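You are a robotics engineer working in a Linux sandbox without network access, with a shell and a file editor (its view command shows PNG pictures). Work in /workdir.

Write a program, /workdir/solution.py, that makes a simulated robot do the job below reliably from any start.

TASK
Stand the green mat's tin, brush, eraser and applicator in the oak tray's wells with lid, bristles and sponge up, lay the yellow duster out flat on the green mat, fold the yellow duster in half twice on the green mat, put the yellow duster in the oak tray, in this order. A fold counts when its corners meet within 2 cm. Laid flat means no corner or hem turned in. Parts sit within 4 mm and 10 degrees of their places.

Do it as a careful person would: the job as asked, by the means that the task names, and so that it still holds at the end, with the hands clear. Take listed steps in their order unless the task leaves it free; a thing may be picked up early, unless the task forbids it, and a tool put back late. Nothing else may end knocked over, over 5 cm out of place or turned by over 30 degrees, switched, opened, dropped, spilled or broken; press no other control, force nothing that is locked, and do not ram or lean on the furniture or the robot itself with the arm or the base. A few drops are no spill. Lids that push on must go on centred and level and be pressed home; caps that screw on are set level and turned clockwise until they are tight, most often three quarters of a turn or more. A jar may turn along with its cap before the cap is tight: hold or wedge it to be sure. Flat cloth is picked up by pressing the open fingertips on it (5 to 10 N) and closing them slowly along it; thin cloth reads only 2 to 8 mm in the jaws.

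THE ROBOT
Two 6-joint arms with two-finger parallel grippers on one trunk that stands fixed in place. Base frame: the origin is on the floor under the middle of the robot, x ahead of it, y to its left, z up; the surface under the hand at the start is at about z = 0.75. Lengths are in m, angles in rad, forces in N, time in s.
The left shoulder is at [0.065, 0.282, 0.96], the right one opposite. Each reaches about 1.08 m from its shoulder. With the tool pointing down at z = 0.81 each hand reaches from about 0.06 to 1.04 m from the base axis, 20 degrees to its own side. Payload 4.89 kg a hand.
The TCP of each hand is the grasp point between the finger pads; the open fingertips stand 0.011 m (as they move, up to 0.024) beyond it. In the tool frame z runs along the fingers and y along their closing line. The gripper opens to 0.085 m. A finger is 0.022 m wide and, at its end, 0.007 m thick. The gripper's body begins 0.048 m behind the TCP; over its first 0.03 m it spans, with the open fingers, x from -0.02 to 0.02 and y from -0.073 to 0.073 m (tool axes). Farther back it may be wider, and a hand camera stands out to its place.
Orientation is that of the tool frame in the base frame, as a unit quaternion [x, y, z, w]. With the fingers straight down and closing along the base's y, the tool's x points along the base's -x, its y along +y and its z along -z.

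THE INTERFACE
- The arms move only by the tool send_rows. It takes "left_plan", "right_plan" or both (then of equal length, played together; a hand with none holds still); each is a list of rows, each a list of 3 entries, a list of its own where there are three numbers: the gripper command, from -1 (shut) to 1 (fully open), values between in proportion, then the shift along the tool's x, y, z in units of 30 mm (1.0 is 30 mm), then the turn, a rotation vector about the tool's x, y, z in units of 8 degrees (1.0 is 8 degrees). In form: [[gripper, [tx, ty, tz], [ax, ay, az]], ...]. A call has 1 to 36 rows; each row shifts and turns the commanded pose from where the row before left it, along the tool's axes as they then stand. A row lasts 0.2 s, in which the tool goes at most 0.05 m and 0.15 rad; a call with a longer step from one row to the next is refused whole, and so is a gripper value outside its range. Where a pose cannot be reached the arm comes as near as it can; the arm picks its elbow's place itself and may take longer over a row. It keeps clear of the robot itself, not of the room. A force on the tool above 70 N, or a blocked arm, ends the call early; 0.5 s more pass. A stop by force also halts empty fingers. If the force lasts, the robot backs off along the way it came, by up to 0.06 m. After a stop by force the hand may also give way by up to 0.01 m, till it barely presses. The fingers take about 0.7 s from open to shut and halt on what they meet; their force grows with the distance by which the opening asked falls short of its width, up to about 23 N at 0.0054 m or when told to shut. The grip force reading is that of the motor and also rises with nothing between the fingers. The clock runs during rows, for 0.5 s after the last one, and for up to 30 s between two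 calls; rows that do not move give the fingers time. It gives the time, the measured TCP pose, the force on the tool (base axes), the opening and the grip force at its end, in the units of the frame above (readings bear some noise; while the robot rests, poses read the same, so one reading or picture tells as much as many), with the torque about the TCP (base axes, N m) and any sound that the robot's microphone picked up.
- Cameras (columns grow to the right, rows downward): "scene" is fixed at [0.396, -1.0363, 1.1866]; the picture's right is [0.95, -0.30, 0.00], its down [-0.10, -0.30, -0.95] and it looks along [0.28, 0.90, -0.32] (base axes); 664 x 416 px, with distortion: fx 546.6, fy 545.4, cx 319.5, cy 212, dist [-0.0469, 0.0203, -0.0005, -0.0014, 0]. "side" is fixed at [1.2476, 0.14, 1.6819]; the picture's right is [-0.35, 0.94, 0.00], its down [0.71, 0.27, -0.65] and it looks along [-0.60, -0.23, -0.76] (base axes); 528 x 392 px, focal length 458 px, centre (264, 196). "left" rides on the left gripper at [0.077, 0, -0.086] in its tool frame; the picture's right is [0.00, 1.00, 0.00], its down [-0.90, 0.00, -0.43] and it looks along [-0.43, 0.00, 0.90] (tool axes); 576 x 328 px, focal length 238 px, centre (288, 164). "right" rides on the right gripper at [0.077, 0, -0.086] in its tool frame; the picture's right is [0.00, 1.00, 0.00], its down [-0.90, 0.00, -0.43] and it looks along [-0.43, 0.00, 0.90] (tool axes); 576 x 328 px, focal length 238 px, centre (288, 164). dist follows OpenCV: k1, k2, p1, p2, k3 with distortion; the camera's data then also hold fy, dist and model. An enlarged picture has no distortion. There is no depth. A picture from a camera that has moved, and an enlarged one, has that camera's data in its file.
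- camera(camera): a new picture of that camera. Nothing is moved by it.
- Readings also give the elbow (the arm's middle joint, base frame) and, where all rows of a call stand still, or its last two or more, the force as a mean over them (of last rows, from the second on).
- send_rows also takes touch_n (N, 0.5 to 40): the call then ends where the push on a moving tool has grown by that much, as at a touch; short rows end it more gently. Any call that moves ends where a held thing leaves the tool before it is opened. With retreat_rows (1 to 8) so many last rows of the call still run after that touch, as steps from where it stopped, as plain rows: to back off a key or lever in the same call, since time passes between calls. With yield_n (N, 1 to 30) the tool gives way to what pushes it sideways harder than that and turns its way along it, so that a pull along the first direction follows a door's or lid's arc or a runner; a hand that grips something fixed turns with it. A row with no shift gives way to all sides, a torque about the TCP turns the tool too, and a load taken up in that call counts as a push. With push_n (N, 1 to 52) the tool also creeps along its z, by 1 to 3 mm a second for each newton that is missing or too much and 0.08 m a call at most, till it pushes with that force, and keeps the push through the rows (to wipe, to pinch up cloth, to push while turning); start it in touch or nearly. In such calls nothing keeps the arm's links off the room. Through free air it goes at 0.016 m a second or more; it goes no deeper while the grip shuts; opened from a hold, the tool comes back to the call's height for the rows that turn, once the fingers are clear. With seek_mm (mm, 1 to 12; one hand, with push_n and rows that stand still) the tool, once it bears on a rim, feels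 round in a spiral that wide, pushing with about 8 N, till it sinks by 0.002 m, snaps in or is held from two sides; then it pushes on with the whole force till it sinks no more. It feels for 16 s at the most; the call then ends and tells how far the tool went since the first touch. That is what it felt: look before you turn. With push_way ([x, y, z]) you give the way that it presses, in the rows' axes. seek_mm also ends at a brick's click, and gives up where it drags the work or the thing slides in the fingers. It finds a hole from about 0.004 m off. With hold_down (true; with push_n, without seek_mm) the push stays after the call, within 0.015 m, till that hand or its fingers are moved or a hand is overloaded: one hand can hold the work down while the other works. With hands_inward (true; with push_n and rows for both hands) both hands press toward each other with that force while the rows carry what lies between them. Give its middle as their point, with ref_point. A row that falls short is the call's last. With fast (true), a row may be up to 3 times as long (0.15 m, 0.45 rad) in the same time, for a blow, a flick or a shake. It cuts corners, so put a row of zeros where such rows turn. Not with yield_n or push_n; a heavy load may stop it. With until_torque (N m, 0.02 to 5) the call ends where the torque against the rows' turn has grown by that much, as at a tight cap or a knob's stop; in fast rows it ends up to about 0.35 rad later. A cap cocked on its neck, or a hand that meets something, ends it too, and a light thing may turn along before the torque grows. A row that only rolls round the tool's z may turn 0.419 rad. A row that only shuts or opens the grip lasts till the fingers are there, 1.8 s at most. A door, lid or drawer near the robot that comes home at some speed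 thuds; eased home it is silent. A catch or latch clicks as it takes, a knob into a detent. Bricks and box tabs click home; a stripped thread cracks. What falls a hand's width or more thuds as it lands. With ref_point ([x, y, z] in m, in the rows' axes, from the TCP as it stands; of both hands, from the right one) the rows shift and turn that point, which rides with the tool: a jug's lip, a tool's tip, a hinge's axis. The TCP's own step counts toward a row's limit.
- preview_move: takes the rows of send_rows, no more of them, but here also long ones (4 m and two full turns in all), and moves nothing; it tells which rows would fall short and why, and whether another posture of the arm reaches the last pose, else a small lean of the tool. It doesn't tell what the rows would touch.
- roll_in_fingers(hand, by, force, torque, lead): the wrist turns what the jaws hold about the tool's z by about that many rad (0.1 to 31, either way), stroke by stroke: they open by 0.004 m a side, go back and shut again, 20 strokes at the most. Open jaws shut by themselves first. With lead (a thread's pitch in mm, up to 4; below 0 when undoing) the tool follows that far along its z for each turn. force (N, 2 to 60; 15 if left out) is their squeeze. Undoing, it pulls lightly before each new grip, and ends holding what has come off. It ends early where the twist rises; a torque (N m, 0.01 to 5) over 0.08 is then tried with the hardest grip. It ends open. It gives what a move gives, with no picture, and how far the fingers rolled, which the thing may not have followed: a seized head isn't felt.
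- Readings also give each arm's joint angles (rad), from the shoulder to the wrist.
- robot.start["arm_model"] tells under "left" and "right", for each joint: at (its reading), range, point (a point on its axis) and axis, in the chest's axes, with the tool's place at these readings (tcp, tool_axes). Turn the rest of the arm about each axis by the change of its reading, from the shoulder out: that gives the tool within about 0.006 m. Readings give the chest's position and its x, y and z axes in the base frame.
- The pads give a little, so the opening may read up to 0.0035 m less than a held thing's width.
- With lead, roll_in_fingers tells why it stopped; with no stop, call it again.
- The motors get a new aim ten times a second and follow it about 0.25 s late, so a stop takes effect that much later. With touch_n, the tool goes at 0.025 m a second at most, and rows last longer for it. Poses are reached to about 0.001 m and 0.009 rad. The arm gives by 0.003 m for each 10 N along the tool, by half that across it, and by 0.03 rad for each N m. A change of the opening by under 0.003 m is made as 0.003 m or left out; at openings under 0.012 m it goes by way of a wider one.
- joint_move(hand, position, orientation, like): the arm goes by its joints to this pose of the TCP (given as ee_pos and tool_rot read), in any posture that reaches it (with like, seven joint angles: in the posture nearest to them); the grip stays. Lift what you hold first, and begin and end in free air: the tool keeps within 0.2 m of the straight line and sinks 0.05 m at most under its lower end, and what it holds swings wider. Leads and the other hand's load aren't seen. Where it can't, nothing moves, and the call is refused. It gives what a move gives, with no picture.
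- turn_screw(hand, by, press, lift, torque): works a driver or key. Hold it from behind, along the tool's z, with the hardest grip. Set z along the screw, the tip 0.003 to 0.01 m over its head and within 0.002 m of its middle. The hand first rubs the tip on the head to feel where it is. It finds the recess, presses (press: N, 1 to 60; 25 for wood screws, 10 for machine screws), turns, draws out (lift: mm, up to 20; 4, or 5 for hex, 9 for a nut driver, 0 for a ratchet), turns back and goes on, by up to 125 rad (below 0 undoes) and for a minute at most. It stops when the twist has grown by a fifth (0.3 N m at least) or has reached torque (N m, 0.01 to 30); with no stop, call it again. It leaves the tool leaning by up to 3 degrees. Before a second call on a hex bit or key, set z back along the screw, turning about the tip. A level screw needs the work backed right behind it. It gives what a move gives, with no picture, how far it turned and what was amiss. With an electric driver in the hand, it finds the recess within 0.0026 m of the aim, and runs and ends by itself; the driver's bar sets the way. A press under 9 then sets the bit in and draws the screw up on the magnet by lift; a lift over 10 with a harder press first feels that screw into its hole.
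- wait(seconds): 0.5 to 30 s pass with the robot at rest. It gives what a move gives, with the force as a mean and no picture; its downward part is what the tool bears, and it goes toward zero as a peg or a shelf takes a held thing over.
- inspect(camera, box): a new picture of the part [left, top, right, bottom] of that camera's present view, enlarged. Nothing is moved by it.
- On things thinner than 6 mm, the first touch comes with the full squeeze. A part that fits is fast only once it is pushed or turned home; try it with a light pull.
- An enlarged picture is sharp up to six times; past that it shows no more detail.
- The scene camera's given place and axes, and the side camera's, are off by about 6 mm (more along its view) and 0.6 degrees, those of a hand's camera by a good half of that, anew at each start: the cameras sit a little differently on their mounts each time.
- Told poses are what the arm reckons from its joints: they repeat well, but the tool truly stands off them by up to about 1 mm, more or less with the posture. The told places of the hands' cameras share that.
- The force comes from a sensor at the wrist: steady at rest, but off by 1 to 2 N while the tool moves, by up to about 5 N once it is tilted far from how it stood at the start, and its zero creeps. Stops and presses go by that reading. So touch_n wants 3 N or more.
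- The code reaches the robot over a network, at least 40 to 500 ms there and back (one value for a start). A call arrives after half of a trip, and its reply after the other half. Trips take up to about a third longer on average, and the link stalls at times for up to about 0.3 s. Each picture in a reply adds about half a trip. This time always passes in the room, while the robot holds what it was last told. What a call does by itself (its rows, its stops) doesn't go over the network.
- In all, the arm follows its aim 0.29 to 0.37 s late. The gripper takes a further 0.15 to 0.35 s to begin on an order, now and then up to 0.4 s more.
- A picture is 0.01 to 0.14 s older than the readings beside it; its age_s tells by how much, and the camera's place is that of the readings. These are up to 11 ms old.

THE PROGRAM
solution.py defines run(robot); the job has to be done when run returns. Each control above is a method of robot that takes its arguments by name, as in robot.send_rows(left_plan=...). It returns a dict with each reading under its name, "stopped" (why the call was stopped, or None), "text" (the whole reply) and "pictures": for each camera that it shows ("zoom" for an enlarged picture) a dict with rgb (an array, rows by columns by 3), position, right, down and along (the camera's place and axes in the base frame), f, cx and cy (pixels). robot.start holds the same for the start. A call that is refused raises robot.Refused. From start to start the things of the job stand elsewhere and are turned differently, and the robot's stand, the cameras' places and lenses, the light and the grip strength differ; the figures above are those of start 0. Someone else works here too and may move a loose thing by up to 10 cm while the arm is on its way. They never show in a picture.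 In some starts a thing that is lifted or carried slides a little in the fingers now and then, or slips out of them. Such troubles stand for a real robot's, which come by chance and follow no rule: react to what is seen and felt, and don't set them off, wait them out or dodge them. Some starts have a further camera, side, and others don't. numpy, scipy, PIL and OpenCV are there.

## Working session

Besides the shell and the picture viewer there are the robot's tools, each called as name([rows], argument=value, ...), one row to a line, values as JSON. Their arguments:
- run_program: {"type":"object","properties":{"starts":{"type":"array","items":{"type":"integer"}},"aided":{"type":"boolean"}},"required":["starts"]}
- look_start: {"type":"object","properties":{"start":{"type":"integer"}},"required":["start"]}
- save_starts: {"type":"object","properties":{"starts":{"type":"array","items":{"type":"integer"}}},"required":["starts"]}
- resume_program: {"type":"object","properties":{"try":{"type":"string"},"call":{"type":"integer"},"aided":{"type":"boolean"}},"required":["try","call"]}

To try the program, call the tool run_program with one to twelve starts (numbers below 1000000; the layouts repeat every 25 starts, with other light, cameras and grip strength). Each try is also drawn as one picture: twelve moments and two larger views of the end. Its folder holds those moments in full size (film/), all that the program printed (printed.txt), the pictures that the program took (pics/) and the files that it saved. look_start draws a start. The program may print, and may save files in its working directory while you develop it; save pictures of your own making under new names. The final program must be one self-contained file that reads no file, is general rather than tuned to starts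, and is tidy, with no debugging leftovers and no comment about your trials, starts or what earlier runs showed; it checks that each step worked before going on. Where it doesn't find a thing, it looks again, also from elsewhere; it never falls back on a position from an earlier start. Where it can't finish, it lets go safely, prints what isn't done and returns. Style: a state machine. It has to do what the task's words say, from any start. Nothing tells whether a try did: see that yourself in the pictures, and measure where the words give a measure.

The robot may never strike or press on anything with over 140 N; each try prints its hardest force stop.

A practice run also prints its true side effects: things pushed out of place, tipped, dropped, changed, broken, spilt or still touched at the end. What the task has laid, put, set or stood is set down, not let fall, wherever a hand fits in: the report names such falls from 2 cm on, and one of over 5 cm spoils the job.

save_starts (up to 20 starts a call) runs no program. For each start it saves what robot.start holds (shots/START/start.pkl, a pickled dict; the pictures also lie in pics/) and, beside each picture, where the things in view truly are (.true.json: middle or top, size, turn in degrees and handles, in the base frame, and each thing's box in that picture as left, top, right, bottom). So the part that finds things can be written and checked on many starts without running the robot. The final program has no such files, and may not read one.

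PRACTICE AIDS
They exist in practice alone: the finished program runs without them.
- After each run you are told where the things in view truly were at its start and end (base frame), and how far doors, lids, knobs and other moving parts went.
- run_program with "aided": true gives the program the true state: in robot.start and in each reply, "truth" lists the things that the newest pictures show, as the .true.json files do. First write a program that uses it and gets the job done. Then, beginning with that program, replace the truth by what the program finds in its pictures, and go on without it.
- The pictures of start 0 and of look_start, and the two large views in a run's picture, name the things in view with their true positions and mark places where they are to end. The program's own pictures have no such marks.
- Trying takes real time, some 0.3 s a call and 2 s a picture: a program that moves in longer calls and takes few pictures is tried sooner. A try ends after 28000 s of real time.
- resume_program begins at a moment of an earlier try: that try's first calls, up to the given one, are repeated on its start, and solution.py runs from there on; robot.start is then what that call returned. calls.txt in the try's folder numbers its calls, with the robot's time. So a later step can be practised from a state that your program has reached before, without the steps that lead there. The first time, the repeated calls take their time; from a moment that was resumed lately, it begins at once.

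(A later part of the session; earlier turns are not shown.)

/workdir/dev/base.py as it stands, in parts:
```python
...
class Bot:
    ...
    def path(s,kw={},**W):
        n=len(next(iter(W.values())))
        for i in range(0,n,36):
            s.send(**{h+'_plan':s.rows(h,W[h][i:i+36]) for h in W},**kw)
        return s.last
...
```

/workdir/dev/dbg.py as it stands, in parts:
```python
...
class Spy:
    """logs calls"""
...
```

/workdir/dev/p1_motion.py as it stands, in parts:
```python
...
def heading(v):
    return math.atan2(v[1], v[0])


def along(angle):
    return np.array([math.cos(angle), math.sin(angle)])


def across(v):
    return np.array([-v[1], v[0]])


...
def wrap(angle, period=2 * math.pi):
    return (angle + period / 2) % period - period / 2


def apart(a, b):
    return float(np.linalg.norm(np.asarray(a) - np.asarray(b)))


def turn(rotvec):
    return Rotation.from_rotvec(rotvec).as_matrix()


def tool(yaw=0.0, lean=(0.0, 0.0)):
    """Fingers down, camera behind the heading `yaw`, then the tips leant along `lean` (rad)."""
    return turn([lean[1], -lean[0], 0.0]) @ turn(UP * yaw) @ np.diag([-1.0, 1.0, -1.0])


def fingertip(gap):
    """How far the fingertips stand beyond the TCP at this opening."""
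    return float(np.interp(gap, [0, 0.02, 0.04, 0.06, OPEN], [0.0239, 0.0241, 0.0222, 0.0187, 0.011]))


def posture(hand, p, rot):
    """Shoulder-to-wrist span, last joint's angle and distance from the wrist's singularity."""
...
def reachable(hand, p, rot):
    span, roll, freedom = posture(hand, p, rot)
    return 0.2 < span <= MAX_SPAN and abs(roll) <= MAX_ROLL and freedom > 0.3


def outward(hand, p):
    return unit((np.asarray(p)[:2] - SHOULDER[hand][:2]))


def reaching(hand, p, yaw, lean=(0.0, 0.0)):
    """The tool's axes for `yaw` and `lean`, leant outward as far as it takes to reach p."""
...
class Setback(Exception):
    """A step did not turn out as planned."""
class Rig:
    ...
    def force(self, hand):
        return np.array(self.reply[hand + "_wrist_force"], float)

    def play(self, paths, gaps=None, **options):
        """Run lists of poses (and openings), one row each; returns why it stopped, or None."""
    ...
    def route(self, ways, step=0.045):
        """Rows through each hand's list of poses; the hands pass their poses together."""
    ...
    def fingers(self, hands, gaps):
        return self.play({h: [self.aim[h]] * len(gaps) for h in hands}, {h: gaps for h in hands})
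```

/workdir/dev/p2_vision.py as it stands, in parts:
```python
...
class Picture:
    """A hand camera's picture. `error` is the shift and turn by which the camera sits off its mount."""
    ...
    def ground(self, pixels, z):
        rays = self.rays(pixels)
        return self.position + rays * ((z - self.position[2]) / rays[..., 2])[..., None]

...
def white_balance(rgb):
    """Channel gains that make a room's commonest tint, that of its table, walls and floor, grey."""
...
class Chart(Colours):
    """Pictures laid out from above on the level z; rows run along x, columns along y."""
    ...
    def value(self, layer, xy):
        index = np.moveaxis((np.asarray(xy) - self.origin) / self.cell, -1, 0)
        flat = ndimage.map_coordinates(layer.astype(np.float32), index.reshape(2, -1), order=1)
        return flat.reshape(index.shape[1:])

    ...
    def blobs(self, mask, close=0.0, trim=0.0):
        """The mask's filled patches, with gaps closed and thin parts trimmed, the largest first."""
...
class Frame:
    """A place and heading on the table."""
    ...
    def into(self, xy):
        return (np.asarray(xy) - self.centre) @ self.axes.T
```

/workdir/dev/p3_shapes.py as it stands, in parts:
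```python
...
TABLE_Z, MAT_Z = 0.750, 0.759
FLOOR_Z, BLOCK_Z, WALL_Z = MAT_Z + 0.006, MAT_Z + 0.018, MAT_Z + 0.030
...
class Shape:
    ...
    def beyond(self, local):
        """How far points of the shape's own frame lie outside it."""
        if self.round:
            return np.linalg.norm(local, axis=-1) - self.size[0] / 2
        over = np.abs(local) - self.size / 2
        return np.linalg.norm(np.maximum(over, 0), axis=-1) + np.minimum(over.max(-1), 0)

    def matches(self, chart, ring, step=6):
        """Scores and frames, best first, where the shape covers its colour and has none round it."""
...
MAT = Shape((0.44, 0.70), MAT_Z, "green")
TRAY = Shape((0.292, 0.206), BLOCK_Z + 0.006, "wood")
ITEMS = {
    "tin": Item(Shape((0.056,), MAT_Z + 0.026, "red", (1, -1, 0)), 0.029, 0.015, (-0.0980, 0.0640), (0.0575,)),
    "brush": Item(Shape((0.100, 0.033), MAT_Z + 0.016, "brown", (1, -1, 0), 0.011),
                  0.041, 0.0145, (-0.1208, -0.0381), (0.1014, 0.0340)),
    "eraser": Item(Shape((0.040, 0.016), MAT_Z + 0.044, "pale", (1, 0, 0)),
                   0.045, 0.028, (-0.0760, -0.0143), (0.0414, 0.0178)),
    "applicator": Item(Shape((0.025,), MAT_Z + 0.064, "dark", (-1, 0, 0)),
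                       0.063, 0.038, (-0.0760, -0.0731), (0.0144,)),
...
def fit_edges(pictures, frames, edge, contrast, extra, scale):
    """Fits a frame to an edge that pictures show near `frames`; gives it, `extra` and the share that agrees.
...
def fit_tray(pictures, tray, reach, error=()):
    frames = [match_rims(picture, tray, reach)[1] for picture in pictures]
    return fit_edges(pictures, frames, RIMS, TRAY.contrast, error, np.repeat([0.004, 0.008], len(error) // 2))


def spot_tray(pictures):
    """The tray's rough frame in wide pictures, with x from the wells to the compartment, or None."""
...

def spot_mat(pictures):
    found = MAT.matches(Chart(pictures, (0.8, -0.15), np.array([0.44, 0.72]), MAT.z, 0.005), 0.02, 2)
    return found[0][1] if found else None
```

View /tmp/m.png

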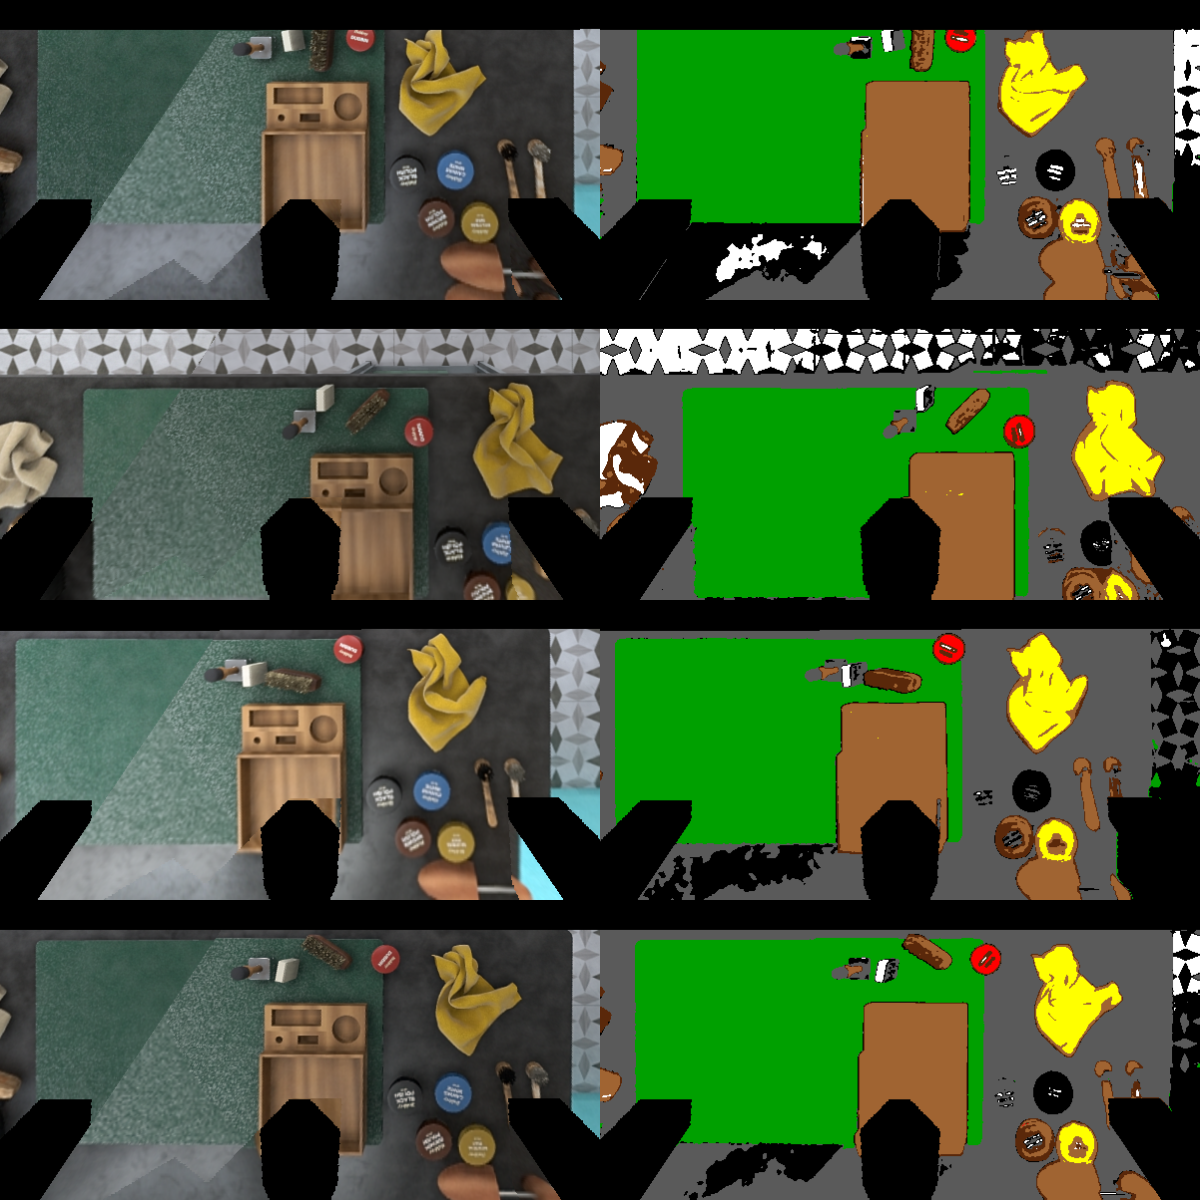

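```bash
cd /workdir; python3 - <<'E'
s=open('dev/p3_shapes.py').read()
a=s.index('def spot_mat(')
s=s[:a]+'''def spot_mat(pictures):
    """The mat's frame in wide pictures, with x along its short side and away from the robot, or None."""
    chart = Chart(pictures, (0.8, -0.15), np.array([0.44, 0.72]), MAT.z, 0.002)
    for blob in chart.blobs(chart.green, trim=0.004)[:1]:
        if apart((blob.width, blob.length), MAT.size) < 0.04:
            return Frame(blob.frame.centre, wrap(blob.frame.angle + math.pi / 2, math.pi))
    return None
'''
s=s.replace('MAT_Z + 0.016, "brown"','MAT_Z + 0.021, "brown"').replace('MAT_Z + 0.064, "dark"','MAT_Z + 0.061, "dark"').replace('MAT_Z + 0.044, "pale"','MAT_Z + 0.043, "pale"')
open('dev/p3_shapes.py','w').write(s)
E
cat > dev/p4_eyes.py <<'E'
from p3_shapes import *  # build: drop


# ---------------------------------------------------------------- looking

SIGHT = 0.20                # between the fingers and the clearest line of sight of a hand's camera
TRAVEL_Z = 0.90
REST = {h: (np.array([0.42, 0.42 * SIDE[h], 1.08]), tool()) for h in HANDS}


def viewpoint(hand, target, distance, yaws):
    """A pose that looks at the target from above, as nearly straight down as the arm's reach allows."""
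    way = outward(hand, target)
    for slant in np.arange(0.0, 1.0, 0.03):
        tilt = turn(at(-across(way), 0) * slant)
        for yaw in yaws:
            rot = tilt @ tool(yaw, -SIGHT * along(yaw))
            p = target + tilt @ UP * distance - rot @ CAMERA_AT
            if reachable(hand, p, rot):
                return p, rot
    raise Setback("a place is too far off to look at")


class Eyes:
    """Takes the hands' cameras where they are needed and keeps what is known of them."""

    def __init__(self, rig):
        self.rig = rig
        self.error = {h: np.zeros(6) for h in HANDS}
        self.balance = {h: white_balance(np.float32(rig.robot.start["pictures"][h]["rgb"])) for h in HANDS}

    def travel(self, goals, gap=None):
        """Moves hands to their goals by way of a safe height; a hand without a goal goes to rest."""
        rig, ways = self.rig, {}
        for hand in HANDS:
            (p, rot), (q, end) = rig.aim[hand], goals.get(hand, REST[hand])
            if apart(p, q) > 1e-4 or hand in goals:
                ways[hand] = [(at(p, max(p[2], TRAVEL_Z)), rot), (at(q, max(q[2], TRAVEL_Z)), end), (q, end)]
        rig.play(rig.route({hand: way[:1] for hand, way in ways.items()}))
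        paths = rig.route({hand: way[1:] + way[2:] for hand, way in ways.items()})
        stopped = rig.play(paths, None if gap is None else {hand: [gap] for hand in goals})
        if stopped:
            raise Setback(f"an arm was stopped on its way: {stopped}")

    def look(self, hand, target=None, half=None):
        """A picture from where the hand is, enlarged to `half` round the target if that is given."""
        if target is None:
            data = self.rig.robot.camera(camera=hand)["pictures"][hand]
        else:
            lens = self.rig.robot.start["pictures"][hand]
            p, rot = self.rig.pose(hand)
            local = (rot.T @ (target - p) - CAMERA_AT) @ CAMERA_AXES
            size = np.array(lens["rgb"].shape[1::-1], float)
            span = size * min(1.0, 2 * lens["f"] * half / local[2] / size[1])
            corner = np.clip([lens["cx"], lens["cy"]] + lens["f"] * local[:2] / local[2] - span / 2, 0, size - span)
            box = [int(v) for v in (*corner, *(corner + span))]
            data = self.rig.robot.inspect(camera=hand, box=box)["pictures"]["zoom"]
        return Picture(data, self.error[hand], self.balance[hand], self.rig.gap(hand))

    def peer(self, hand, target, distance, half, yaws=None):
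        """Goes over the target and takes an enlarged picture of it."""
        ahead = heading(outward(hand, target))
        yaws = yaws or [ahead + SIDE[hand] * swing for swing in (0.0, 0.8, 1.6, 2.2)]
        self.travel({hand: viewpoint(hand, target, distance, yaws)}, OPEN)
        return self.look(hand, target, half)

    def overview(self, spots):
        """Wide pictures of the table from over each hand's spot."""
        self.travel({hand: (at(xy, 1.16), reaching(hand, at(xy, 1.16), 0.0)) for hand, xy in spots.items()}, OPEN)
        return [self.look(hand) for hand in spots]

    def calibrate(self, hand, tray):
        """Fits how the hand's camera sits on its mount from views all round the wells; gives the tray."""
        wells = at(tray.out((-0.09, 0.0)), BLOCK_Z)
        ahead = heading(outward(hand, wells))
        pictures = [self.peer(hand, wells, distance, 0.1, [ahead + swing])
                    for swing, distance in ((-2.2, 0.22), (-0.7, 0.36), (0.5, 0.22), (2.2, 0.28))]
        tray, error, share = fit_tray(pictures, tray, 0.012, np.zeros(6))
        note("calibrate", hand, tray.centre * 1000, tray.angle, error * 1000, share)  # dbg
        if share < 0.3:
            raise Setback("the tray's wells are not where they seemed")
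        self.error[hand] = error
        return tray
E
cat > dev/p5_kit.py <<'E'
from p4_eyes import *  # build: drop


# ---------------------------------------------------------------- stowing the kit

class Grip:
    """A hand's hold on an item: the tool's yaw from the item's heading, and the TCP's height over its foot."""

    def __init__(self, hand, item, twist, width):
        self.hand, self.item, self.twist, self.width = hand, item, twist, width
        self.rise = item.tips + fingertip(width)

    def pose(self, frame, foot):
        return at(frame.centre, foot + self.rise), tool(frame.angle + self.twist)

    def opening(self):
        return min(OPEN, self.width + 0.011)


class Kit:
    """Finds the tin, brush, eraser and applicator and stands them in their wells."""

    def __init__(self, rig, eyes, mat, tray):
        self.rig, self.eyes, self.mat, self.tray = rig, eyes, mat, tray
        self.calibrated = set()
        self.stowed = set()
        self.places = {}            # likely frames of each item that is not in its well, the best first
        self.ground = None

    def well(self, name):
        well = ITEMS[name].well
        return Frame(self.tray.out(well.centre), self.tray.angle + well.angle)

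    def wells_middle(self):
        return at(self.tray.out((-0.09, 0.0)), BLOCK_Z)

    def survey(self, shift=(0.0, 0.0)):
        """Looks over the mat's near side and notes where the tray and the loose items seem to be."""
        middle = self.mat.out((-0.13, 0.18)) + shift
        pictures = self.eyes.overview({"left": middle + (-0.02, 0.02)})
        tray = spot_tray(pictures)
        if tray and apart(tray.out((-0.09, 0.0)), self.wells_middle()[:2]) > 0.008:
            self.tray = tray
        self.ground = Chart(pictures, middle, np.array([0.3, 0.42]), MAT_Z + 0.01, 0.004)
        for name in ITEMS.keys() - self.stowed:
            shape = ITEMS[name].shape
            chart = Chart(pictures, middle, np.array([0.3, 0.42]), shape.z, 0.002)
            ranked = [(score - 2 * max(0.0, MAT.beyond(self.mat.into(frame.centre)) - 0.01)
                       - 0.2 * (TRAY.beyond(self.tray.into(frame.centre)) < 0), frame)
                      for score, frame in shape.matches(chart, 0.008, 12)]
            self.places[name] = [frame for score, frame in sorted(ranked, key=lambda m: -m[0])[:3] if score > 0.3]

    def measure(self, hand, name, near, foot=MAT_Z):
        """Looks straight down on an item; gives its exact frame and the picture, or None for the frame."""
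        shape = ITEMS[name].shape
        z = shape.z + foot - MAT_Z
        for _ in range(3):
            picture = self.eyes.peer(hand, at(near, z), 0.22, shape.size[0] / 2 + 0.035)
            found = shape.matches(Chart([picture], near, 0.1, z, 0.001), 0.005, 4)
            if not found or found[0][0] < 0.55:
                break
            edge = shape.edge + [0, 0, foot - MAT_Z, 0, 0]
            frame, rise, share = fit_edges([picture], [found[0][1]], edge, shape.contrast, [0.0], 0.02)
            note("measure", name, hand, found[0][0], frame.centre * 1000, math.degrees(frame.angle), rise * 1000, share)  # dbg
            if apart(frame.centre, near) > 0.012:
                near = frame.centre
            elif share > 0.55 and abs(rise[0]) < 0.02:
                return frame, picture
            else:
                break
        return None, picture

    def hand_for(self, name, place):
        def strain(hand):
            return max(posture(hand, at(xy, 0.82), tool())[0] for xy in (place, self.well(name).centre))
        return "left" if strain("left") < max(MAX_SPAN - 0.02, strain("right")) else "right"

    def refit_tray(self, hand):
        if hand not in self.calibrated:
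            self.tray = self.eyes.calibrate(hand, self.tray)
            self.calibrated.add(hand)
        picture = self.eyes.peer(hand, self.wells_middle(), 0.22, 0.1)
        tray, _, share = fit_tray([picture], self.tray, 0.012)
        note("tray", hand, tray.centre * 1000, tray.angle, share)  # dbg
        if share < 0.2:
            raise Setback("the tray is not where it was")
        self.tray = tray

    def choose_grip(self, hand, name, frame, picture):
        """The grip that leaves the fingers most room, and the frames of the item before and after."""
        item, well = ITEMS[name], self.well(name)
        chart = Chart([picture], frame.centre, 0.08, MAT_Z + 0.02, 0.001)
        clutter = chart.seen & ~chart.green & ~chart.dark & (item.shape.beyond(frame.into(chart.xy)) > 0.004)
        room = ndimage.distance_transform_edt(~clutter) * chart.cell
        grip = Grip(hand, item, 0.0, item.shape.size[-1])
        pads = np.array([(x, side * (grip.opening() / 2 + y))
                         for x in (-0.011, 0, 0.011) for y in (0.002, 0.01) for side in (-1, 1)])

        def roll(angle):
            return abs(wrap(angle - heading(outward(hand, frame.centre))))

        def merit(angle):
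            return min(0.006, chart.value(room, Frame(frame.centre, angle).out(pads)).min()) - 0.0005 * roll(angle)

        steps = 18 if item.shape.round else 2
        start = max(frame.angle + np.arange(steps) * 2 * math.pi / steps, key=merit)
        square = self.tray.angle if item.shape.round else well.angle
        end = min((square, square + math.pi), key=lambda angle: abs(wrap(angle - start)) + roll(angle))
        return grip, Frame(frame.centre, start), Frame(well.centre, end)

    def settle(self, hand, pose):
        """Brings the hand to a pose and takes out what the arm lags or sags by."""
        self.rig.go(hand, pose, pose, pose)
        miss = pose[0] - self.rig.pose(hand)[0]
        if 0.0002 < np.linalg.norm(miss) < 0.004:
            self.rig.go(hand, *[(pose[0] + miss, pose[1])] * 3)

    def holding(self, grip):
        return abs(self.rig.gap(grip.hand) + 0.001 - grip.width) < 0.0045

    def take(self, grip, frame, foot):
        rig, hand = self.rig, grip.hand
        self.eyes.travel({hand: grip.pose(frame, foot + 0.06)}, grip.opening())
        picture = self.eyes.look(hand)
        shape = grip.item.shape
        found = shape.matches(Chart([picture], frame.centre, 0.07, shape.z + foot - MAT_Z, 0.001), 0.005, 12)
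        note("before taking", [(s, (f.centre - frame.centre) * 1000) for s, f in found[:2]])  # dbg
        if all(apart(seen.centre, frame.centre) > 0.012 for _, seen in found):
            raise Setback("it has been moved")
        self.settle(hand, grip.pose(frame, foot + grip.item.height - grip.item.tips + 0.008))
        if rig.go(hand, grip.pose(frame, foot), step=0.004, touch_n=6):
            raise Setback("the fingers met something on the way down")
        rig.fingers([hand], [0.0, 0.0])
        note("took", rig.gap(hand), rig.force(hand))  # dbg
        if not self.holding(grip):
            self.let_go(grip)
            raise Setback("the fingers did not close on it")

    def carry(self, name, grip, start, goal):
        """Carries the item no higher than the things along its way demand."""
        way = np.linspace(start.centre, goal.centre, 30)
        others = [(other, self.well(other)) for other in self.stowed]
        others += [(other, frames[0]) for other, frames in self.places.items()
                   if frames and other != name and other not in self.stowed]
        margin = max(grip.item.shape.size[0] / 2, grip.width / 2 + 0.01) + 0.012
        z = max([WALL_Z] + [FLOOR_Z + ITEMS[other].height for other, frame in others
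                            if ITEMS[other].shape.beyond(frame.into(way)).min() < margin]) + 0.006
        stopped = self.rig.go(grip.hand, grip.pose(start, z), grip.pose(goal, z), step=0.02)
        note("carried", z, stopped, self.rig.gap(grip.hand))  # dbg
        if not self.holding(grip):
            raise Setback("it slipped out of the fingers")
        if stopped:
            self.rig.go(grip.hand, grip.pose(goal, z + 0.02), step=0.02)

    def lower(self, grip, frame, foot):
        """Lowers the item until it bears on something; gives the height of its foot."""
        self.rig.go(grip.hand, grip.pose(frame, foot - 0.003), step=0.0015, touch_n=4)
        return self.rig.pose(grip.hand)[0][2] - grip.rise

    def let_go(self, grip):
        rig, hand = self.rig, grip.hand
        rig.fingers([hand], [max(rig.gap(hand), grip.width) + 0.008] * 2)
        p, rot = rig.aim[hand]
        rig.go(hand, (p + 0.06 * UP, rot), step=0.015)

    def set_aside(self, name, grip, start):
        """Stands the item on the nearest free part of the mat."""
        room = ndimage.distance_transform_edt(self.ground.green) * self.ground.cell
        need = max(grip.item.shape.size[0] / 2 + 0.012, grip.width / 2 + 0.02)
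        cost = np.linalg.norm(self.ground.xy - start.centre, axis=-1) + 30 * np.maximum(0, need - room)
        spot = Frame(self.ground.place(np.unravel_index(cost.argmin(), cost.shape)), start.angle)
        self.carry(name, grip, start, spot)
        self.lower(grip, spot, MAT_Z - 0.008)
        self.let_go(grip)

    def insert(self, grip, goal):
        """Lowers the item into its well, feeling for it if it lands on the rim; tells whether it is in."""
        rig, hand = self.rig, grip.hand
        self.settle(hand, grip.pose(goal, BLOCK_Z + 0.006))
        aimed = Frame(rig.aim[hand][0][:2], goal.angle)
        foot = self.lower(grip, aimed, FLOOR_Z)
        note("lowered", foot, rig.force(hand), (rig.pose(hand)[0][:2] - goal.centre) * 1000)  # dbg
        if foot > FLOOR_Z + 0.003:
            rig.play({hand: [rig.aim[hand]] * 3}, push_n=6, seek_mm=3)
            foot = rig.pose(hand)[0][2] - grip.rise
            note("sought", foot, rig.reply["stopped"], (rig.pose(hand)[0][:2] - goal.centre) * 1000)  # dbg
        return foot <= FLOOR_Z + 0.003

    def stow(self, name):
        """One try at taking an item from where it stands to its well."""
        for place in self.places[name]:
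            hand = self.hand_for(name, place.centre)
            self.refit_tray(hand)
            outside = MAT.beyond(self.mat.into(place.centre))
            foot = TABLE_Z if outside > 0.003 else MAT_Z
            frame, picture = self.measure(hand, name, place.centre, foot)
            if frame:
                break
        else:
            raise Setback("it was not found")
        grip, start, goal = self.choose_grip(hand, name, frame, picture)
        self.take(grip, start, foot)
        if MAT.beyond(self.mat.into(start.centre)) > -0.006:
            self.set_aside(name, grip, start)
            raise Setback("it had to be stood level on the mat first")
        self.carry(name, grip, start, goal)
        if not self.insert(grip, goal):
            self.set_aside(name, grip, goal)
            raise Setback("it did not go into its well")
        self.let_go(grip)
        frame, _ = self.measure(hand, name, goal.centre, FLOOR_Z)
        note("stowed", name, frame and (frame.centre - goal.centre) * 1000)  # dbg
        self.stowed.add(name)
E
cat > dev/p9_job.py <<'E'
from p5_kit import *  # build: drop


def run(robot):
    robot = Spy(robot)  # dbg
    rig = Rig(robot)
    eyes = Eyes(rig)
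    pictures = eyes.overview({h: (0.57, 0.22 * SIDE[h] - 0.05) for h in HANDS})
    mat, tray = spot_mat(pictures), spot_tray(pictures)
    note("mat", mat.centre, mat.angle, "tray", tray.centre, tray.angle)  # dbg
    kit = Kit(rig, eyes, mat, tray)
    for name in ITEMS:
        for attempt in range(4):
            try:
                kit.survey()
                kit.stow(name)
                break
            except Setback as why:
                note("SETBACK", name, why)
    kit.survey()
E
cat >> dev/dbg.py <<'E'
SPY=[None]
_init=Spy.__init__
def _reg(s,robot): _init(s,robot); SPY[0]=s
Spy.__init__=_reg
def _fmt(v):
    if isinstance(v,(float,np.floating)): return '%.4g'%v if abs(v)<100 else '%.1f'%v
    if isinstance(v,(np.ndarray,list,tuple)): return '['+' '.join(_fmt(x) for x in v)+']'
    return str(v)
def note(*a):
    s=SPY[0]; line=(f'{s.n} t={s.time:.0f} ' if s else '')+' '.join(_fmt(v) for v in a)
    if s: open('notes.txt','a').write(line+'\n')
    else: print(line)
E
cat > dev/build.py <<'E'
import sys,glob,re
final='final' in sys.argv
out=''
for f in sorted(glob.glob('/workdir/dev/p[0-9]*.py')):
    if 'p9' in f and len(sys.argv)>1 and not final: f='/workdir/dev/'+sys.argv[1]
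    lines=[l for l in open(f) if '# build: drop' not in l and not(final and '# dbg' in l)]
    out+='\n\n'+''.join(lines).strip('\n')+'\n'
out=out.lstrip('\n')
if not final: out='import sys; sys.path.insert(0,"/workdir/dev")\nfrom dbg import *\n'+out
open('/workdir/solution.py','w').write(out); compile(out,'solution.py','exec'); print(len(out.splitlines()),'lines')
E
python3 dev/build.py
```

```text
809 lines
```

run_program(starts=[0,1,4,6,14,19])

```text
start 0: the program ran to its end; ended at 535 s after 282 calls; force stops 0; side effects: none; picture: runs/035_start0/film.png
truly, at the start (base frame, m): red dubbin tin middle [0.521, 0.118, 0.773], turned 77.0 degrees; goat-hair buffing brush middle [0.54, 0.037, 0.779], turned -4.0 degrees; sponge-tipped applicator middle [0.542, -0.092, 0.794], turned -90.0 degrees; suede eraser middle [0.527, -0.018, 0.781], turned 10.0 degrees; yellow duster middle [0.605, 0.263, 0.768], its own corners [[0.503, 0.282, 0.759], [0.525, 0.203, 0.759], [0.692, 0.275, 0.751], [0.612, 0.379, 0.751]], 28% lying open; green mat top [0.7, -0.31, 0.759], turned 180.0 degrees; oak tray top [0.808, 0.025, 0.765], turned 180.0 degrees; green mat middle [0.7, -0.19, 0.754], turned -90.0 degrees; steel applicator holder middle [0.542, -0.092, 0.766], turned -90.0 degrees; canvas white lid middle [0.8, 0.31, 0.764], turned -105.0 degrees; canvas white tin middle [0.8, 0.31, 0.758], turned -105.0 degrees; oak valet tray middle [0.762, 0.025, 0.774], turned -90.0 degrees; black polish lid middle [0.81, 0.21, 0.764], turned -80.0 degrees; black polish dauber middle [0.812, 0.43, 0.764], turned 10.0 degrees; black polish tin middle [0.81, 0.21, 0.758], turned -80.0 degrees; white-bristled dauber middle [0.813, 0.49, 0.764], turned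 5.0 degrees
truly, at the end (base frame, m): red dubbin tin middle [0.632, 0.06, 0.79], turned -152.0 degrees; goat-hair buffing brush middle [0.707, -0.081, 0.795], turned -88.0 degrees; sponge-tipped applicator middle [0.674, 0.004, 0.807], turned -45.0 degrees; suede eraser middle [0.527, -0.018, 0.781], turned 10.0 degrees; yellow duster middle [0.605, 0.263, 0.768], its own corners [[0.503, 0.282, 0.759], [0.525, 0.203, 0.759], [0.692, 0.275, 0.751], [0.612, 0.379, 0.751]], 28% lying open; green mat top [0.7, -0.31, 0.759], turned 180.0 degrees; oak tray top [0.792, 0.056, 0.765], turned 172.0 degrees; steel applicator holder middle [0.542, -0.092, 0.766], turned -90.0 degrees; oak valet tray middle [0.747, 0.062, 0.774], turned -98.0 degrees

start 1: the program ran to its end; ended at 238 s after 119 calls; force stops 0; side effects: none; picture: runs/035_start1/film.png
truly, at the start (base frame, m): red dubbin tin middle [0.709, 0.241, 0.773], turned -167.0 degrees; goat-hair buffing brush middle [0.67, 0.138, 0.779], turned -46.0 degrees; sponge-tipped applicator middle [0.692, 0.008, 0.794], turned -90.0 degrees; suede eraser middle [0.641, 0.055, 0.781], turned 1.0 degrees; yellow duster middle [0.73, 0.434, 0.765], its own corners [[0.626, 0.467, 0.751], [0.628, 0.387, 0.76], [0.809, 0.44, 0.751], [0.78, 0.547, 0.753]], 33% lying open; green mat top [0.85, -0.21, 0.759], turned 180.0 degrees; oak tray top [0.958, 0.125, 0.765], turned 180.0 degrees; steel applicator holder middle [0.692, 0.008, 0.766], turned -90.0 degrees; green mat middle [0.85, -0.09, 0.754], turned -90.0 degrees; oak valet tray middle [0.912, 0.125, 0.774], turned -90.0 degrees; black polish lid middle [0.96, 0.31, 0.764], turned -80.0 degrees; canvas white lid middle [0.95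, 0.41, 0.764], turned -105.0 degrees; black polish tin middle [0.96, 0.31, 0.758], turned -80.0 degrees; canvas white tin middle [0.95, 0.41, 0.758], turned -105.0 degrees
truly, at the end (base frame, m): red dubbin tin middle [0.815, 0.189, 0.779], turned -160.0 degrees; goat-hair buffing brush middle [0.792, 0.088, 0.785], turned -91.0 degrees; sponge-tipped applicator middle [0.836, 0.052, 0.796], turned -47.0 degrees; suede eraser middle [0.835, 0.11, 0.787], turned -90.0 degrees; yellow duster middle [0.73, 0.434, 0.765], its own corners [[0.626, 0.467, 0.751], [0.628, 0.387, 0.76], [0.809, 0.44, 0.751], [0.78, 0.547, 0.753]], 33% lying open; green mat top [0.85, -0.21, 0.759], turned 180.0 degrees; oak tray top [0.958, 0.125, 0.765], turned -180.0 degrees; steel applicator holder middle [0.692, 0.008, 0.766], turned -90.0 degrees; oak valet tray middle [0.912, 0.125, 0.774], turned -90.0 degrees

start 4: the program ran to its end; ended at 254 s after 145 calls; force stops 0; side effects: none; picture: runs/035_start4/film.png
truly, at the start (base frame, m): red dubbin tin middle [0.698, 0.041, 0.773], turned -107.0 degrees; goat-hair buffing brush middle [0.69, -0.063, 0.779], turned -4.0 degrees; sponge-tipped applicator middle [0.692, -0.192, 0.794], turned -90.0 degrees; suede eraser middle [0.657, -0.116, 0.781], turned -102.0 degrees; yellow duster middle [0.744, 0.194, 0.766], its own corners [[0.623, 0.215, 0.757], [0.657, 0.143, 0.761], [0.831, 0.201, 0.751], [0.744, 0.295, 0.751]], 29% lying open; green mat top [0.85, -0.41, 0.759], turned 180.0 degrees; oak tray top [0.958, -0.075, 0.765], turned 180.0 degrees; steel applicator holder middle [0.692, -0.192, 0.766], turned -90.0 degrees; green mat middle [0.85, -0.29, 0.754], turned -90.0 degrees
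truly, at the end (base frame, m): red dubbin tin middle [0.814, -0.011, 0.779], turned -76.0 degrees; goat-hair buffing brush middle [0.79, -0.113, 0.785], turned 90.0 degrees; sponge-tipped applicator middle [0.836, -0.149, 0.796], turned -110.0 degrees; suede eraser middle [0.837, -0.089, 0.787], turned -89.0 degrees; yellow duster middle [0.744, 0.194, 0.766], its own corners [[0.623, 0.215, 0.757], [0.657, 0.143, 0.761], [0.831, 0.201, 0.751], [0.744, 0.295, 0.751]], 29% lying open; green mat top [0.85, -0.41, 0.759], turned 180.0 degrees; oak tray top [0.958, -0.075, 0.765], turned 180.0 degrees; steel applicator holder middle [0.692, -0.192, 0.766], turned -90.0 degrees; oak valet tray middle [0.912, -0.075, 0.774], turned -90.0 degrees

start 6: the program ran to its end; ended at 509 s after 230 calls; force stops 0; side effects: none; picture: runs/035_start6/film.png
truly, at the start (base frame, m): red dubbin tin middle [0.549, 0.095, 0.773], turned -114.0 degrees; goat-hair buffing brush middle [0.613, -0.021, 0.779], turned 79.0 degrees; sponge-tipped applicator middle [0.592, -0.142, 0.794], turned -90.0 degrees; suede eraser middle [0.598, -0.094, 0.781], turned 3.0 degrees; yellow duster middle [0.633, 0.281, 0.765], its own corners [[0.531, 0.286, 0.751], [0.553, 0.21, 0.761], [0.731, 0.298, 0.751], [0.617, 0.38, 0.751]], 30% lying open; green mat top [0.75, -0.36, 0.759], turned 180.0 degrees; oak tray top [0.858, -0.025, 0.765], turned 180.0 degrees; steel applicator holder middle [0.592, -0.142, 0.766], turned -90.0 degrees; green mat middle [0.75, -0.24, 0.754], turned -90.0 degrees; canvas white lid middle [0.85, 0.26, 0.764], turned -105.0 degrees; black polish lid middle [0.86, 0.16, 0.764], turned -80.0 degrees; canvas white tin middle [0.85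, 0.26, 0.758], turned -105.0 degrees; black polish tin middle [0.86, 0.16, 0.758], turned -80.0 degrees; oak valet tray middle [0.812, -0.025, 0.774], turned -90.0 degrees; black polish dauber middle [0.862, 0.38, 0.764], turned 10.0 degrees
truly, at the end (base frame, m): red dubbin tin middle [0.717, 0.043, 0.779], turned -85.0 degrees; goat-hair buffing brush middle [0.692, -0.057, 0.785], turned 87.0 degrees; sponge-tipped applicator middle [0.592, -0.142, 0.794], turned -90.0 degrees; suede eraser middle [0.737, -0.035, 0.787], turned -94.0 degrees; yellow duster middle [0.633, 0.281, 0.765], its own corners [[0.531, 0.286, 0.751], [0.553, 0.21, 0.761], [0.731, 0.298, 0.751], [0.617, 0.38, 0.751]], 30% lying open; green mat top [0.75, -0.36, 0.759], turned 180.0 degrees; oak tray top [0.859, -0.024, 0.765], turned 178.0 degrees; steel applicator holder middle [0.592, -0.142, 0.766], turned -90.0 degrees; oak valet tray middle [0.813, -0.022, 0.774], turned -92.0 degrees

start 14: the program ran to its end; ended at 291 s after 200 calls; force stops 0; side effects: none; picture: runs/035_start14/film.png
truly, at the start (base frame, m): red dubbin tin middle [0.569, 0.167, 0.772], turned -39.0 degrees; goat-hair buffing brush middle [0.556, 0.05, 0.779], turned -123.0 degrees; sponge-tipped applicator middle [0.592, -0.092, 0.794], turned -90.0 degrees; suede eraser middle [0.592, -0.027, 0.781], turned -10.0 degrees; yellow duster middle [0.64, 0.336, 0.767], its own corners [[0.547, 0.338, 0.751], [0.563, 0.262, 0.76], [0.737, 0.366, 0.751], [0.657, 0.458, 0.751]], 28% lying open; green mat top [0.75, -0.31, 0.759], turned 180.0 degrees; oak tray top [0.858, 0.025, 0.765], turned 180.0 degrees; steel applicator holder middle [0.592, -0.092, 0.766], turned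 -90.0 degrees; green mat middle [0.75, -0.19, 0.754], turned -90.0 degrees; oak valet tray middle [0.812, 0.025, 0.774], turned -90.0 degrees; canvas white lid middle [0.85, 0.31, 0.764], turned -105.0 degrees; canvas white tin middle [0.85, 0.31, 0.758], turned -105.0 degrees; black polish dauber middle [0.862, 0.43, 0.764], turned 10.0 degrees
truly, at the end (base frame, m): red dubbin tin middle [0.714, 0.089, 0.779], turned 5.0 degrees; goat-hair buffing brush middle [0.691, -0.013, 0.785], turned -91.0 degrees; sponge-tipped applicator middle [0.736, -0.048, 0.796], turned -50.0 degrees; suede eraser middle [0.736, 0.01, 0.787], turned -90.0 degrees; yellow duster middle [0.64, 0.336, 0.767], its own corners [[0.547, 0.338, 0.751], [0.563, 0.262, 0.76], [0.737, 0.366, 0.751], [0.657, 0.458, 0.751]], 28% lying open; green mat top [0.75, -0.31, 0.759], turned 180.0 degrees; oak tray top [0.858, 0.025, 0.765], turned 180.0 degrees; steel applicator holder middle [0.592, -0.092, 0.766], turned -90.0 degrees; oak valet tray middle [0.812, 0.025, 0.774], turned -90.0 degrees

start 19: the program ran to its end; ended at 276 s after 141 calls; force stops 0; side effects: none; picture: runs/035_start19/film.png
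truly, at the start (base frame, m): red dubbin tin middle [0.683, 0.107, 0.773], turned -95.0 degrees; goat-hair buffing brush middle [0.681, 0.037, 0.779], turned 11.0 degrees; sponge-tipped applicator middle [0.692, -0.042, 0.794], turned -90.0 degrees; suede eraser middle [0.621, 0.142, 0.772], turned 91.0 degrees; yellow duster middle [0.752, 0.378, 0.764], its own corners [[0.653, 0.383, 0.751], [0.654, 0.315, 0.758], [0.837, 0.398, 0.751], [0.808, 0.509, 0.751]], 37% lying open; green mat top [0.85, -0.26, 0.759], turned 180.0 degrees; oak tray top [0.958, 0.075, 0.765], turned 180.0 degrees; steel applicator holder middle [0.692, -0.042, 0.766], turned -90.0 degrees; canvas white lid middle [0.95, 0.36, 0.764], turned -105.0 degrees; black polish lid middle [0.96, 0.26, 0.764], turned -80.0 degrees; canvas white tin middle [0.95, 0.36, 0.758], turned -105.0 degrees; black polish tin middle [0.96, 0.26, 0.758], turned -80.0 degrees; oak valet tray middle [0.912, 0.075, 0.774], turned -90.0 degrees; black polish dauber middle [0.962, 0.48, 0.764], turned 10.0 degrees; white-bristled dauber middle [0.963, 0.54, 0.764], turned 5.0 degrees
truly, at the end (base frame, m): red dubbin tin middle [0.816, 0.14, 0.779], turned -66.0 degrees; goat-hair buffing brush middle [0.791, 0.039, 0.785], turned -92.0 degrees; sponge-tipped applicator middle [0.836, 0.003, 0.796], turned -51.0 degrees; suede eraser middle [0.836, 0.061, 0.787], turned 88.0 degrees; yellow duster middle [0.752, 0.378, 0.764], its own corners [[0.653, 0.383, 0.751], [0.654, 0.315, 0.758], [0.837, 0.398, 0.751], [0.808, 0.509, 0.751]], 37% lying open; green mat top [0.85, -0.26, 0.759], turned 180.0 degrees; oak tray top [0.958, 0.075, 0.765], turned 180.0 degrees; steel applicator holder middle [0.692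, -0.042, 0.766], turned -90.0 degrees; oak valet tray middle [0.912, 0.075, 0.774], turned -90.0 degrees
```

```bash
cd /workdir; cut -c1-170 runs/035_start0/notes.txt | head -40; echo; cut -c1-170 runs/035_start6/notes.txt | head -60
```

```text
4 t=3 mat [0.7033 -0.1886] -0.007843 tray [0.7633 0.03033] 0
19 t=28 calibrate left [762.8 40.26] 0.1567 [-1.37 0.4368 -2.801 2.08 35.87 -152.3] 0.6427
22 t=35 tray left [762.0 40.28] 0.1575 0.6976
25 t=38 measure tin left 0.7689 [522.7 118.5] 7.366 [0.2988] 1
28 t=41 before taking [[0.612 [0 6]]]
32 t=48 took 0.056 [-0.3 0 0.2]
33 t=51 carried 0.812 None 0.0556
36 t=55 lowered 0.7763 [0.2 0 1] [0.4293 0.7786]
37 t=73 sought 0.7756 None [1.729 3.279]
38 t=76 carried 0.795 None 0.0556
41 t=85 SETBACK tin it did not go into its well
47 t=93 tray left [763.9 40.51] 0.1597 0.6878
50 t=98 measure tin left 0.7331 [653.6 -127.6] 24.83 [0.2] 1
53 t=100 measure tin left 0.7193 [651.0 -125.3] 10.19 [0.3478] 1
56 t=105 before taking [[0.6405 [3 6]]]
60 t=112 took 0.0556 [0.3 -0.6 0.1]
61 t=115 carried 0.795 None 0.0556
64 t=120 lowered 0.776 [-0.3 0.1 0.1] [0.2057 -0.8077]
65 t=131 sought 0.7737 stopped in row 3 (left hand): it sank and bears again, or is held from two sides; the commanded pose is now the measured one [0.1057 3.092]
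66 t=133 carried 0.812 None 0.0556
69 t=144 SETBACK tin it did not go into its well
75 t=152 tray left [759.6 41.39] 0.1604 0.6902
78 t=155 measure tin left 0.7665 [543.7 101.0] -8.341 [0.1276] 1
81 t=158 measure tin left 0.7386 [545.1 99.25] 7.634 [0.2324] 1
84 t=161 before taking [[0.5787 [3 6]]]
88 t=168 took 0.056 [0 0.5 0]
89 t=171 carried 0.812 None 0.056
92 t=176 lowered 0.7759 [-0.4 0.2 0.1] [0.1532 -0.1115]
93 t=190 sought 0.7697 stopped in row 3 (left hand): it sank and bears again, or is held from two sides; the commanded pose is now the measured one [-0.3468 2.188]
94 t=193 carried 0.795 stopped in row 11 (left hand): the held thing left the tool; the commanded pose is now the measured one 0
94 t=193 SETBACK tin it slipped out of the fingers
97 t=196 SETBACK tin it was not found
103 t=204 tray left [751.1 43.07] 0.1749 0.6244
106 t=207 measure brush left 0.895 [539.9 38.43] 5.033 [1.909] 0.8939
109 t=211 before taking [[0.7567 [-3 6]]]
112 t=217 took 0.0328 [-0.8 0.5 2.7]
113 t=220 carried 0.816 None 0.0328
115 t=223 lowered 0.7907 [0.9 -0.2 1.5] [0.2888 -0.929]
116 t=240 sought 0.7907 None [-2.911 -1.229]
117 t=243 carried 0.795 None 0.0328

4 t=3 mat [0.745 -0.237] 0 tray [0.8067 -0.01933] 0
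19 t=36 calibrate left [811.0 -30.09] -0.04914 [-0.7526 -0.7233 -1.61 -8.909 -19.12 52.13] 0.6402
22 t=43 tray left [811.4 -30.03] -0.04883 0.678
25 t=48 measure tin left 0.7188 [548.2 94.18] -8.244 [0.1346] 1
28 t=52 before taking [[0.6029 [-3 0]]]
32 t=61 took 0.0556 [0.2 0.4 0.6]
33 t=64 carried 0.812 None 0.0556
36 t=70 lowered 0.7745 [-0.6 0.3 -0.8] [-0.4338 -0.07771]
37 t=90 sought 0.7652 None [-3.234 3.822]
42 t=97 measure tin left 0.7071 [712.8 42.67] 6.124 [0.05784] 1
42 t=97 stowed tin [-3.797 3.991]
48 t=108 tray left [809.5 -27.54] -0.06254 0.6073
51 t=114 measure brush left 0.8725 [612.3 -21.43] 76.22 [1.53] 0.9242
54 t=119 before taking [[0.7177 [-1 4]] [0.4587 [61 20]]]
58 t=129 took 0.0328 [0.8 0.4 1.3]
59 t=131 carried 0.816 None 0.0328
62 t=138 lowered 0.7741 [0.5 0.3 0.8] [0.2216 0.3154]
63 t=155 sought 0.7723 None [1.522 2.715]
64 t=158 carried 0.795 None 0.0328
67 t=168 SETBACK brush it did not go into its well
73 t=180 tray left [810.5 -26.55] -0.06952 0.6049
76 t=185 measure brush left 0.8942 [665.1 -193.4] 82.89 [1.387] 0.9091
79 t=192 before taking [[0.7227 [-3 -4]]]
83 t=202 took 0.0328 [-0.1 0.1 0.4]
84 t=205 carried 0.795 None 0.0328
86 t=209 lowered 0.7765 [0.3 0.8 0.8] [-0.01278 -0.03166]
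87 t=227 sought 0.7757 None [3.087 -0.1317]
88 t=230 carried 0.816 None 0.0328
92 t=244 SETBACK brush it did not go into its well
98 t=255 tray left [812.2 -25.67] -0.07901 0.5829
101 t=260 measure brush left 0.8866 [598.4 -21.44] 82.97 [1.731] 0.9242
104 t=266 before taking [[0.6851 [-1 3]]]
108 t=275 took 0.0328 [0.7 0.3 0.2]
109 t=277 carried 0.816 None 0.0328
112 t=283 lowered 0.7766 [0.3 0.1 0.5] [-0.1781 -0.1882]
113 t=293 sought 0.7654 stopped in row 3 (left hand): it sank and bears again, or is held from two sides; the commanded pose is now the measured one [3.222 -2.788]
118 t=303 stowed brush None
124 t=314 tray left [812.7 -27.02] -0.07921 0.4902
127 t=320 measure eraser left 0.9155 [596.9 -94.59] -0.07826 [2.393] 1
130 t=324 before taking [[0.7448 [-11 -2]] [0.4546 [-19 -30]]]
134 t=333 took 0.0152 [0.9 0.6 0.7]
135 t=338 carried 0.812 None 0.0152
138 t=345 lowered 0.767 [1.1 0.4 -0.8] [0.4172 0.7587]
143 t=356 measure eraser left 0.9203 [736.5 -34.92] 83.54 [1.209] 1
143 t=356 stowed eraser [0.729 0.3433]
149 t=367 tray left [812.8 -27] -0.07897 0.4195
155 t=377 tray left [812.8 -27.09] -0.07936 0.4195
161 t=387 tray left [812.5 -27.13] -0.0792 0.4122
164 t=392 SETBACK applicator it was not found
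170 t=403 tray left [812.7 -26.95] -0.07893 0.4098
176 t=413 tray left [812.8 -27.05] -0.07907 0.4098
182 t=424 tray left [812.8 -27.01] -0.07903 0.4122
185 t=429 SETBACK applicator it was not found
191 t=440 tray left [812.6 -27.07] -0.07897 0.4122
197 t=451 tray left [812.5 -26.97] -0.07888 0.4244
203 t=461 tray left [812.6 -26.79] -0.07877 0.4122
206 t=466 SETBACK applicator it was not found
212 t=477 tray left [812.7 -26.77] -0.07891 0.4122
218 t=487 tray left [812.7 -27.02] -0.07932 0.4146
224 t=498 tray left [812.9 -26.82] -0.07928 0.4171
```

```bash
cd /workdir; for s in 1 4 14 19; do echo == $s; grep -E "calib|lowered|sought|stowed|SETB" runs/035_start$s/notes.txt | cut -c1-150; done
```

```text
== 1
19 t=35 calibrate left [911.7 125.4] -0.000801 [1.265 -1.825 0.1613 1.714 3.472 5.394] 0.6439
36 t=69 lowered 0.7655 [-0.3 0.3 0.7] [0.03231 -0.1973]
41 t=77 stowed tin [0.4091 0.5283]
61 t=116 lowered 0.7768 [0.3 -0.3 0.5] [0.669 -0.04922]
62 t=123 sought 0.7655 stopped in row 3 (left hand): it sank and bears again, or is held from two sides; the commanded pose is now the measured one [1
67 t=132 stowed brush None
87 t=174 lowered 0.7655 [0.4 0.5 1.2] [-0.3793 -0.5117]
92 t=184 stowed eraser [-0.8008 -0.2631]
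111 t=224 lowered 0.7618 [0.3 0.6 0.3] [-0.126 -0.0114]
116 t=232 stowed applicator [0.04989 0.5838]
== 4
19 t=29 calibrate left [911.9 -76.57] -0.006272 [3.486 -0.2244 -3.203 1.864 3.413 5.238] 0.6049
36 t=57 lowered 0.765 [0.3 0.2 0.3] [0.388 0.7313]
41 t=64 stowed tin [-0.09779 -0.6858]
56 t=86 calibrate right [912.3 -74.93] 0.01731 [1.58 0.2152 -0.6332 1.237 5.449 -20.69] 0.5732
65 t=104 SETBACK brush it has been moved
85 t=138 lowered 0.7768 [0.1 -0.1 0.7] [0.1981 0.7749]
86 t=143 sought 0.7658 stopped in row 3 (right hand): it sank and bears again, or is held from two sides; the commanded pose is now the measured one [
91 t=151 stowed brush None
111 t=187 lowered 0.7647 [0.2 0.1 0.4] [0.5222 -0.1592]
116 t=196 stowed eraser [0.3724 -0.193]
136 t=230 lowered 0.7711 [0.2 0 1.1] [0.5245 -0.1141]
137 t=241 sought 0.7589 stopped in row 3 (right hand): it sank and bears again, or is held from two sides; the commanded pose is now the measured one 
142 t=249 stowed applicator [-1.308 -0.3568]
== 14
19 t=28 calibrate left [811.4 23.74] -0.008926 [-1.977 1.004 -1.502 1.082 0.6549 1.805] 0.6213
37 t=64 SETBACK tin it had to be stood level on the mat first
57 t=94 lowered 0.7649 [1 -0.5 0.8] [0.1446 -0.1682]
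62 t=100 stowed tin [-0.2287 -0.1626]
82 t=131 lowered 0.7661 [0.2 -0.2 0.5] [0.1385 -0.1277]
87 t=138 stowed brush None
99 t=152 SETBACK eraser it has been moved
119 t=182 lowered 0.7647 [0.7 0.1 0.8] [0.3079 -0.1336]
124 t=190 stowed eraser [-0.1007 -0.8919]
145 t=216 SETBACK applicator it was not found
166 t=242 SETBACK applicator it was not found
192 t=280 lowered 0.7622 [0.3 -0.6 0.3] [-0.07712 0.2484]
197 t=287 stowed applicator [0.04244 0.4184]
== 19
19 t=32 calibrate left [911.6 71.88] -0.03072 [-1.36 -1.217 2.313 -5.493 -10.29 32.67] 0.6323
36 t=64 lowered 0.7646 [0.9 -0.2 0.8] [-0.1775 -0.2505]
41 t=72 stowed tin [0.03817 -0.4739]
61 t=111 lowered 0.7755 [0.2 0.4 0.1] [0.1712 0.01671]
62 t=116 sought 0.7646 stopped in row 3 (left hand): it sank and bears again, or is held from two sides; the commanded pose is now the measured one [1
67 t=126 stowed brush None
87 t=167 SETBACK eraser it had to be stood level on the mat first
107 t=206 lowered 0.7653 [-0.2 -0.4 0.5] [0.42 0.03391]
112 t=216 stowed eraser [0.3604 -0.1802]
132 t=252 lowered 0.7722 [0.4 -0.2 0.6] [0.3967 -0.1011]
133 t=261 sought 0.7604 stopped in row 3 (left hand): it sank and bears again, or is held from two sides; the commanded pose is now the measured one [
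138 t=270 stowed applicator [2.03 0.8016]
```

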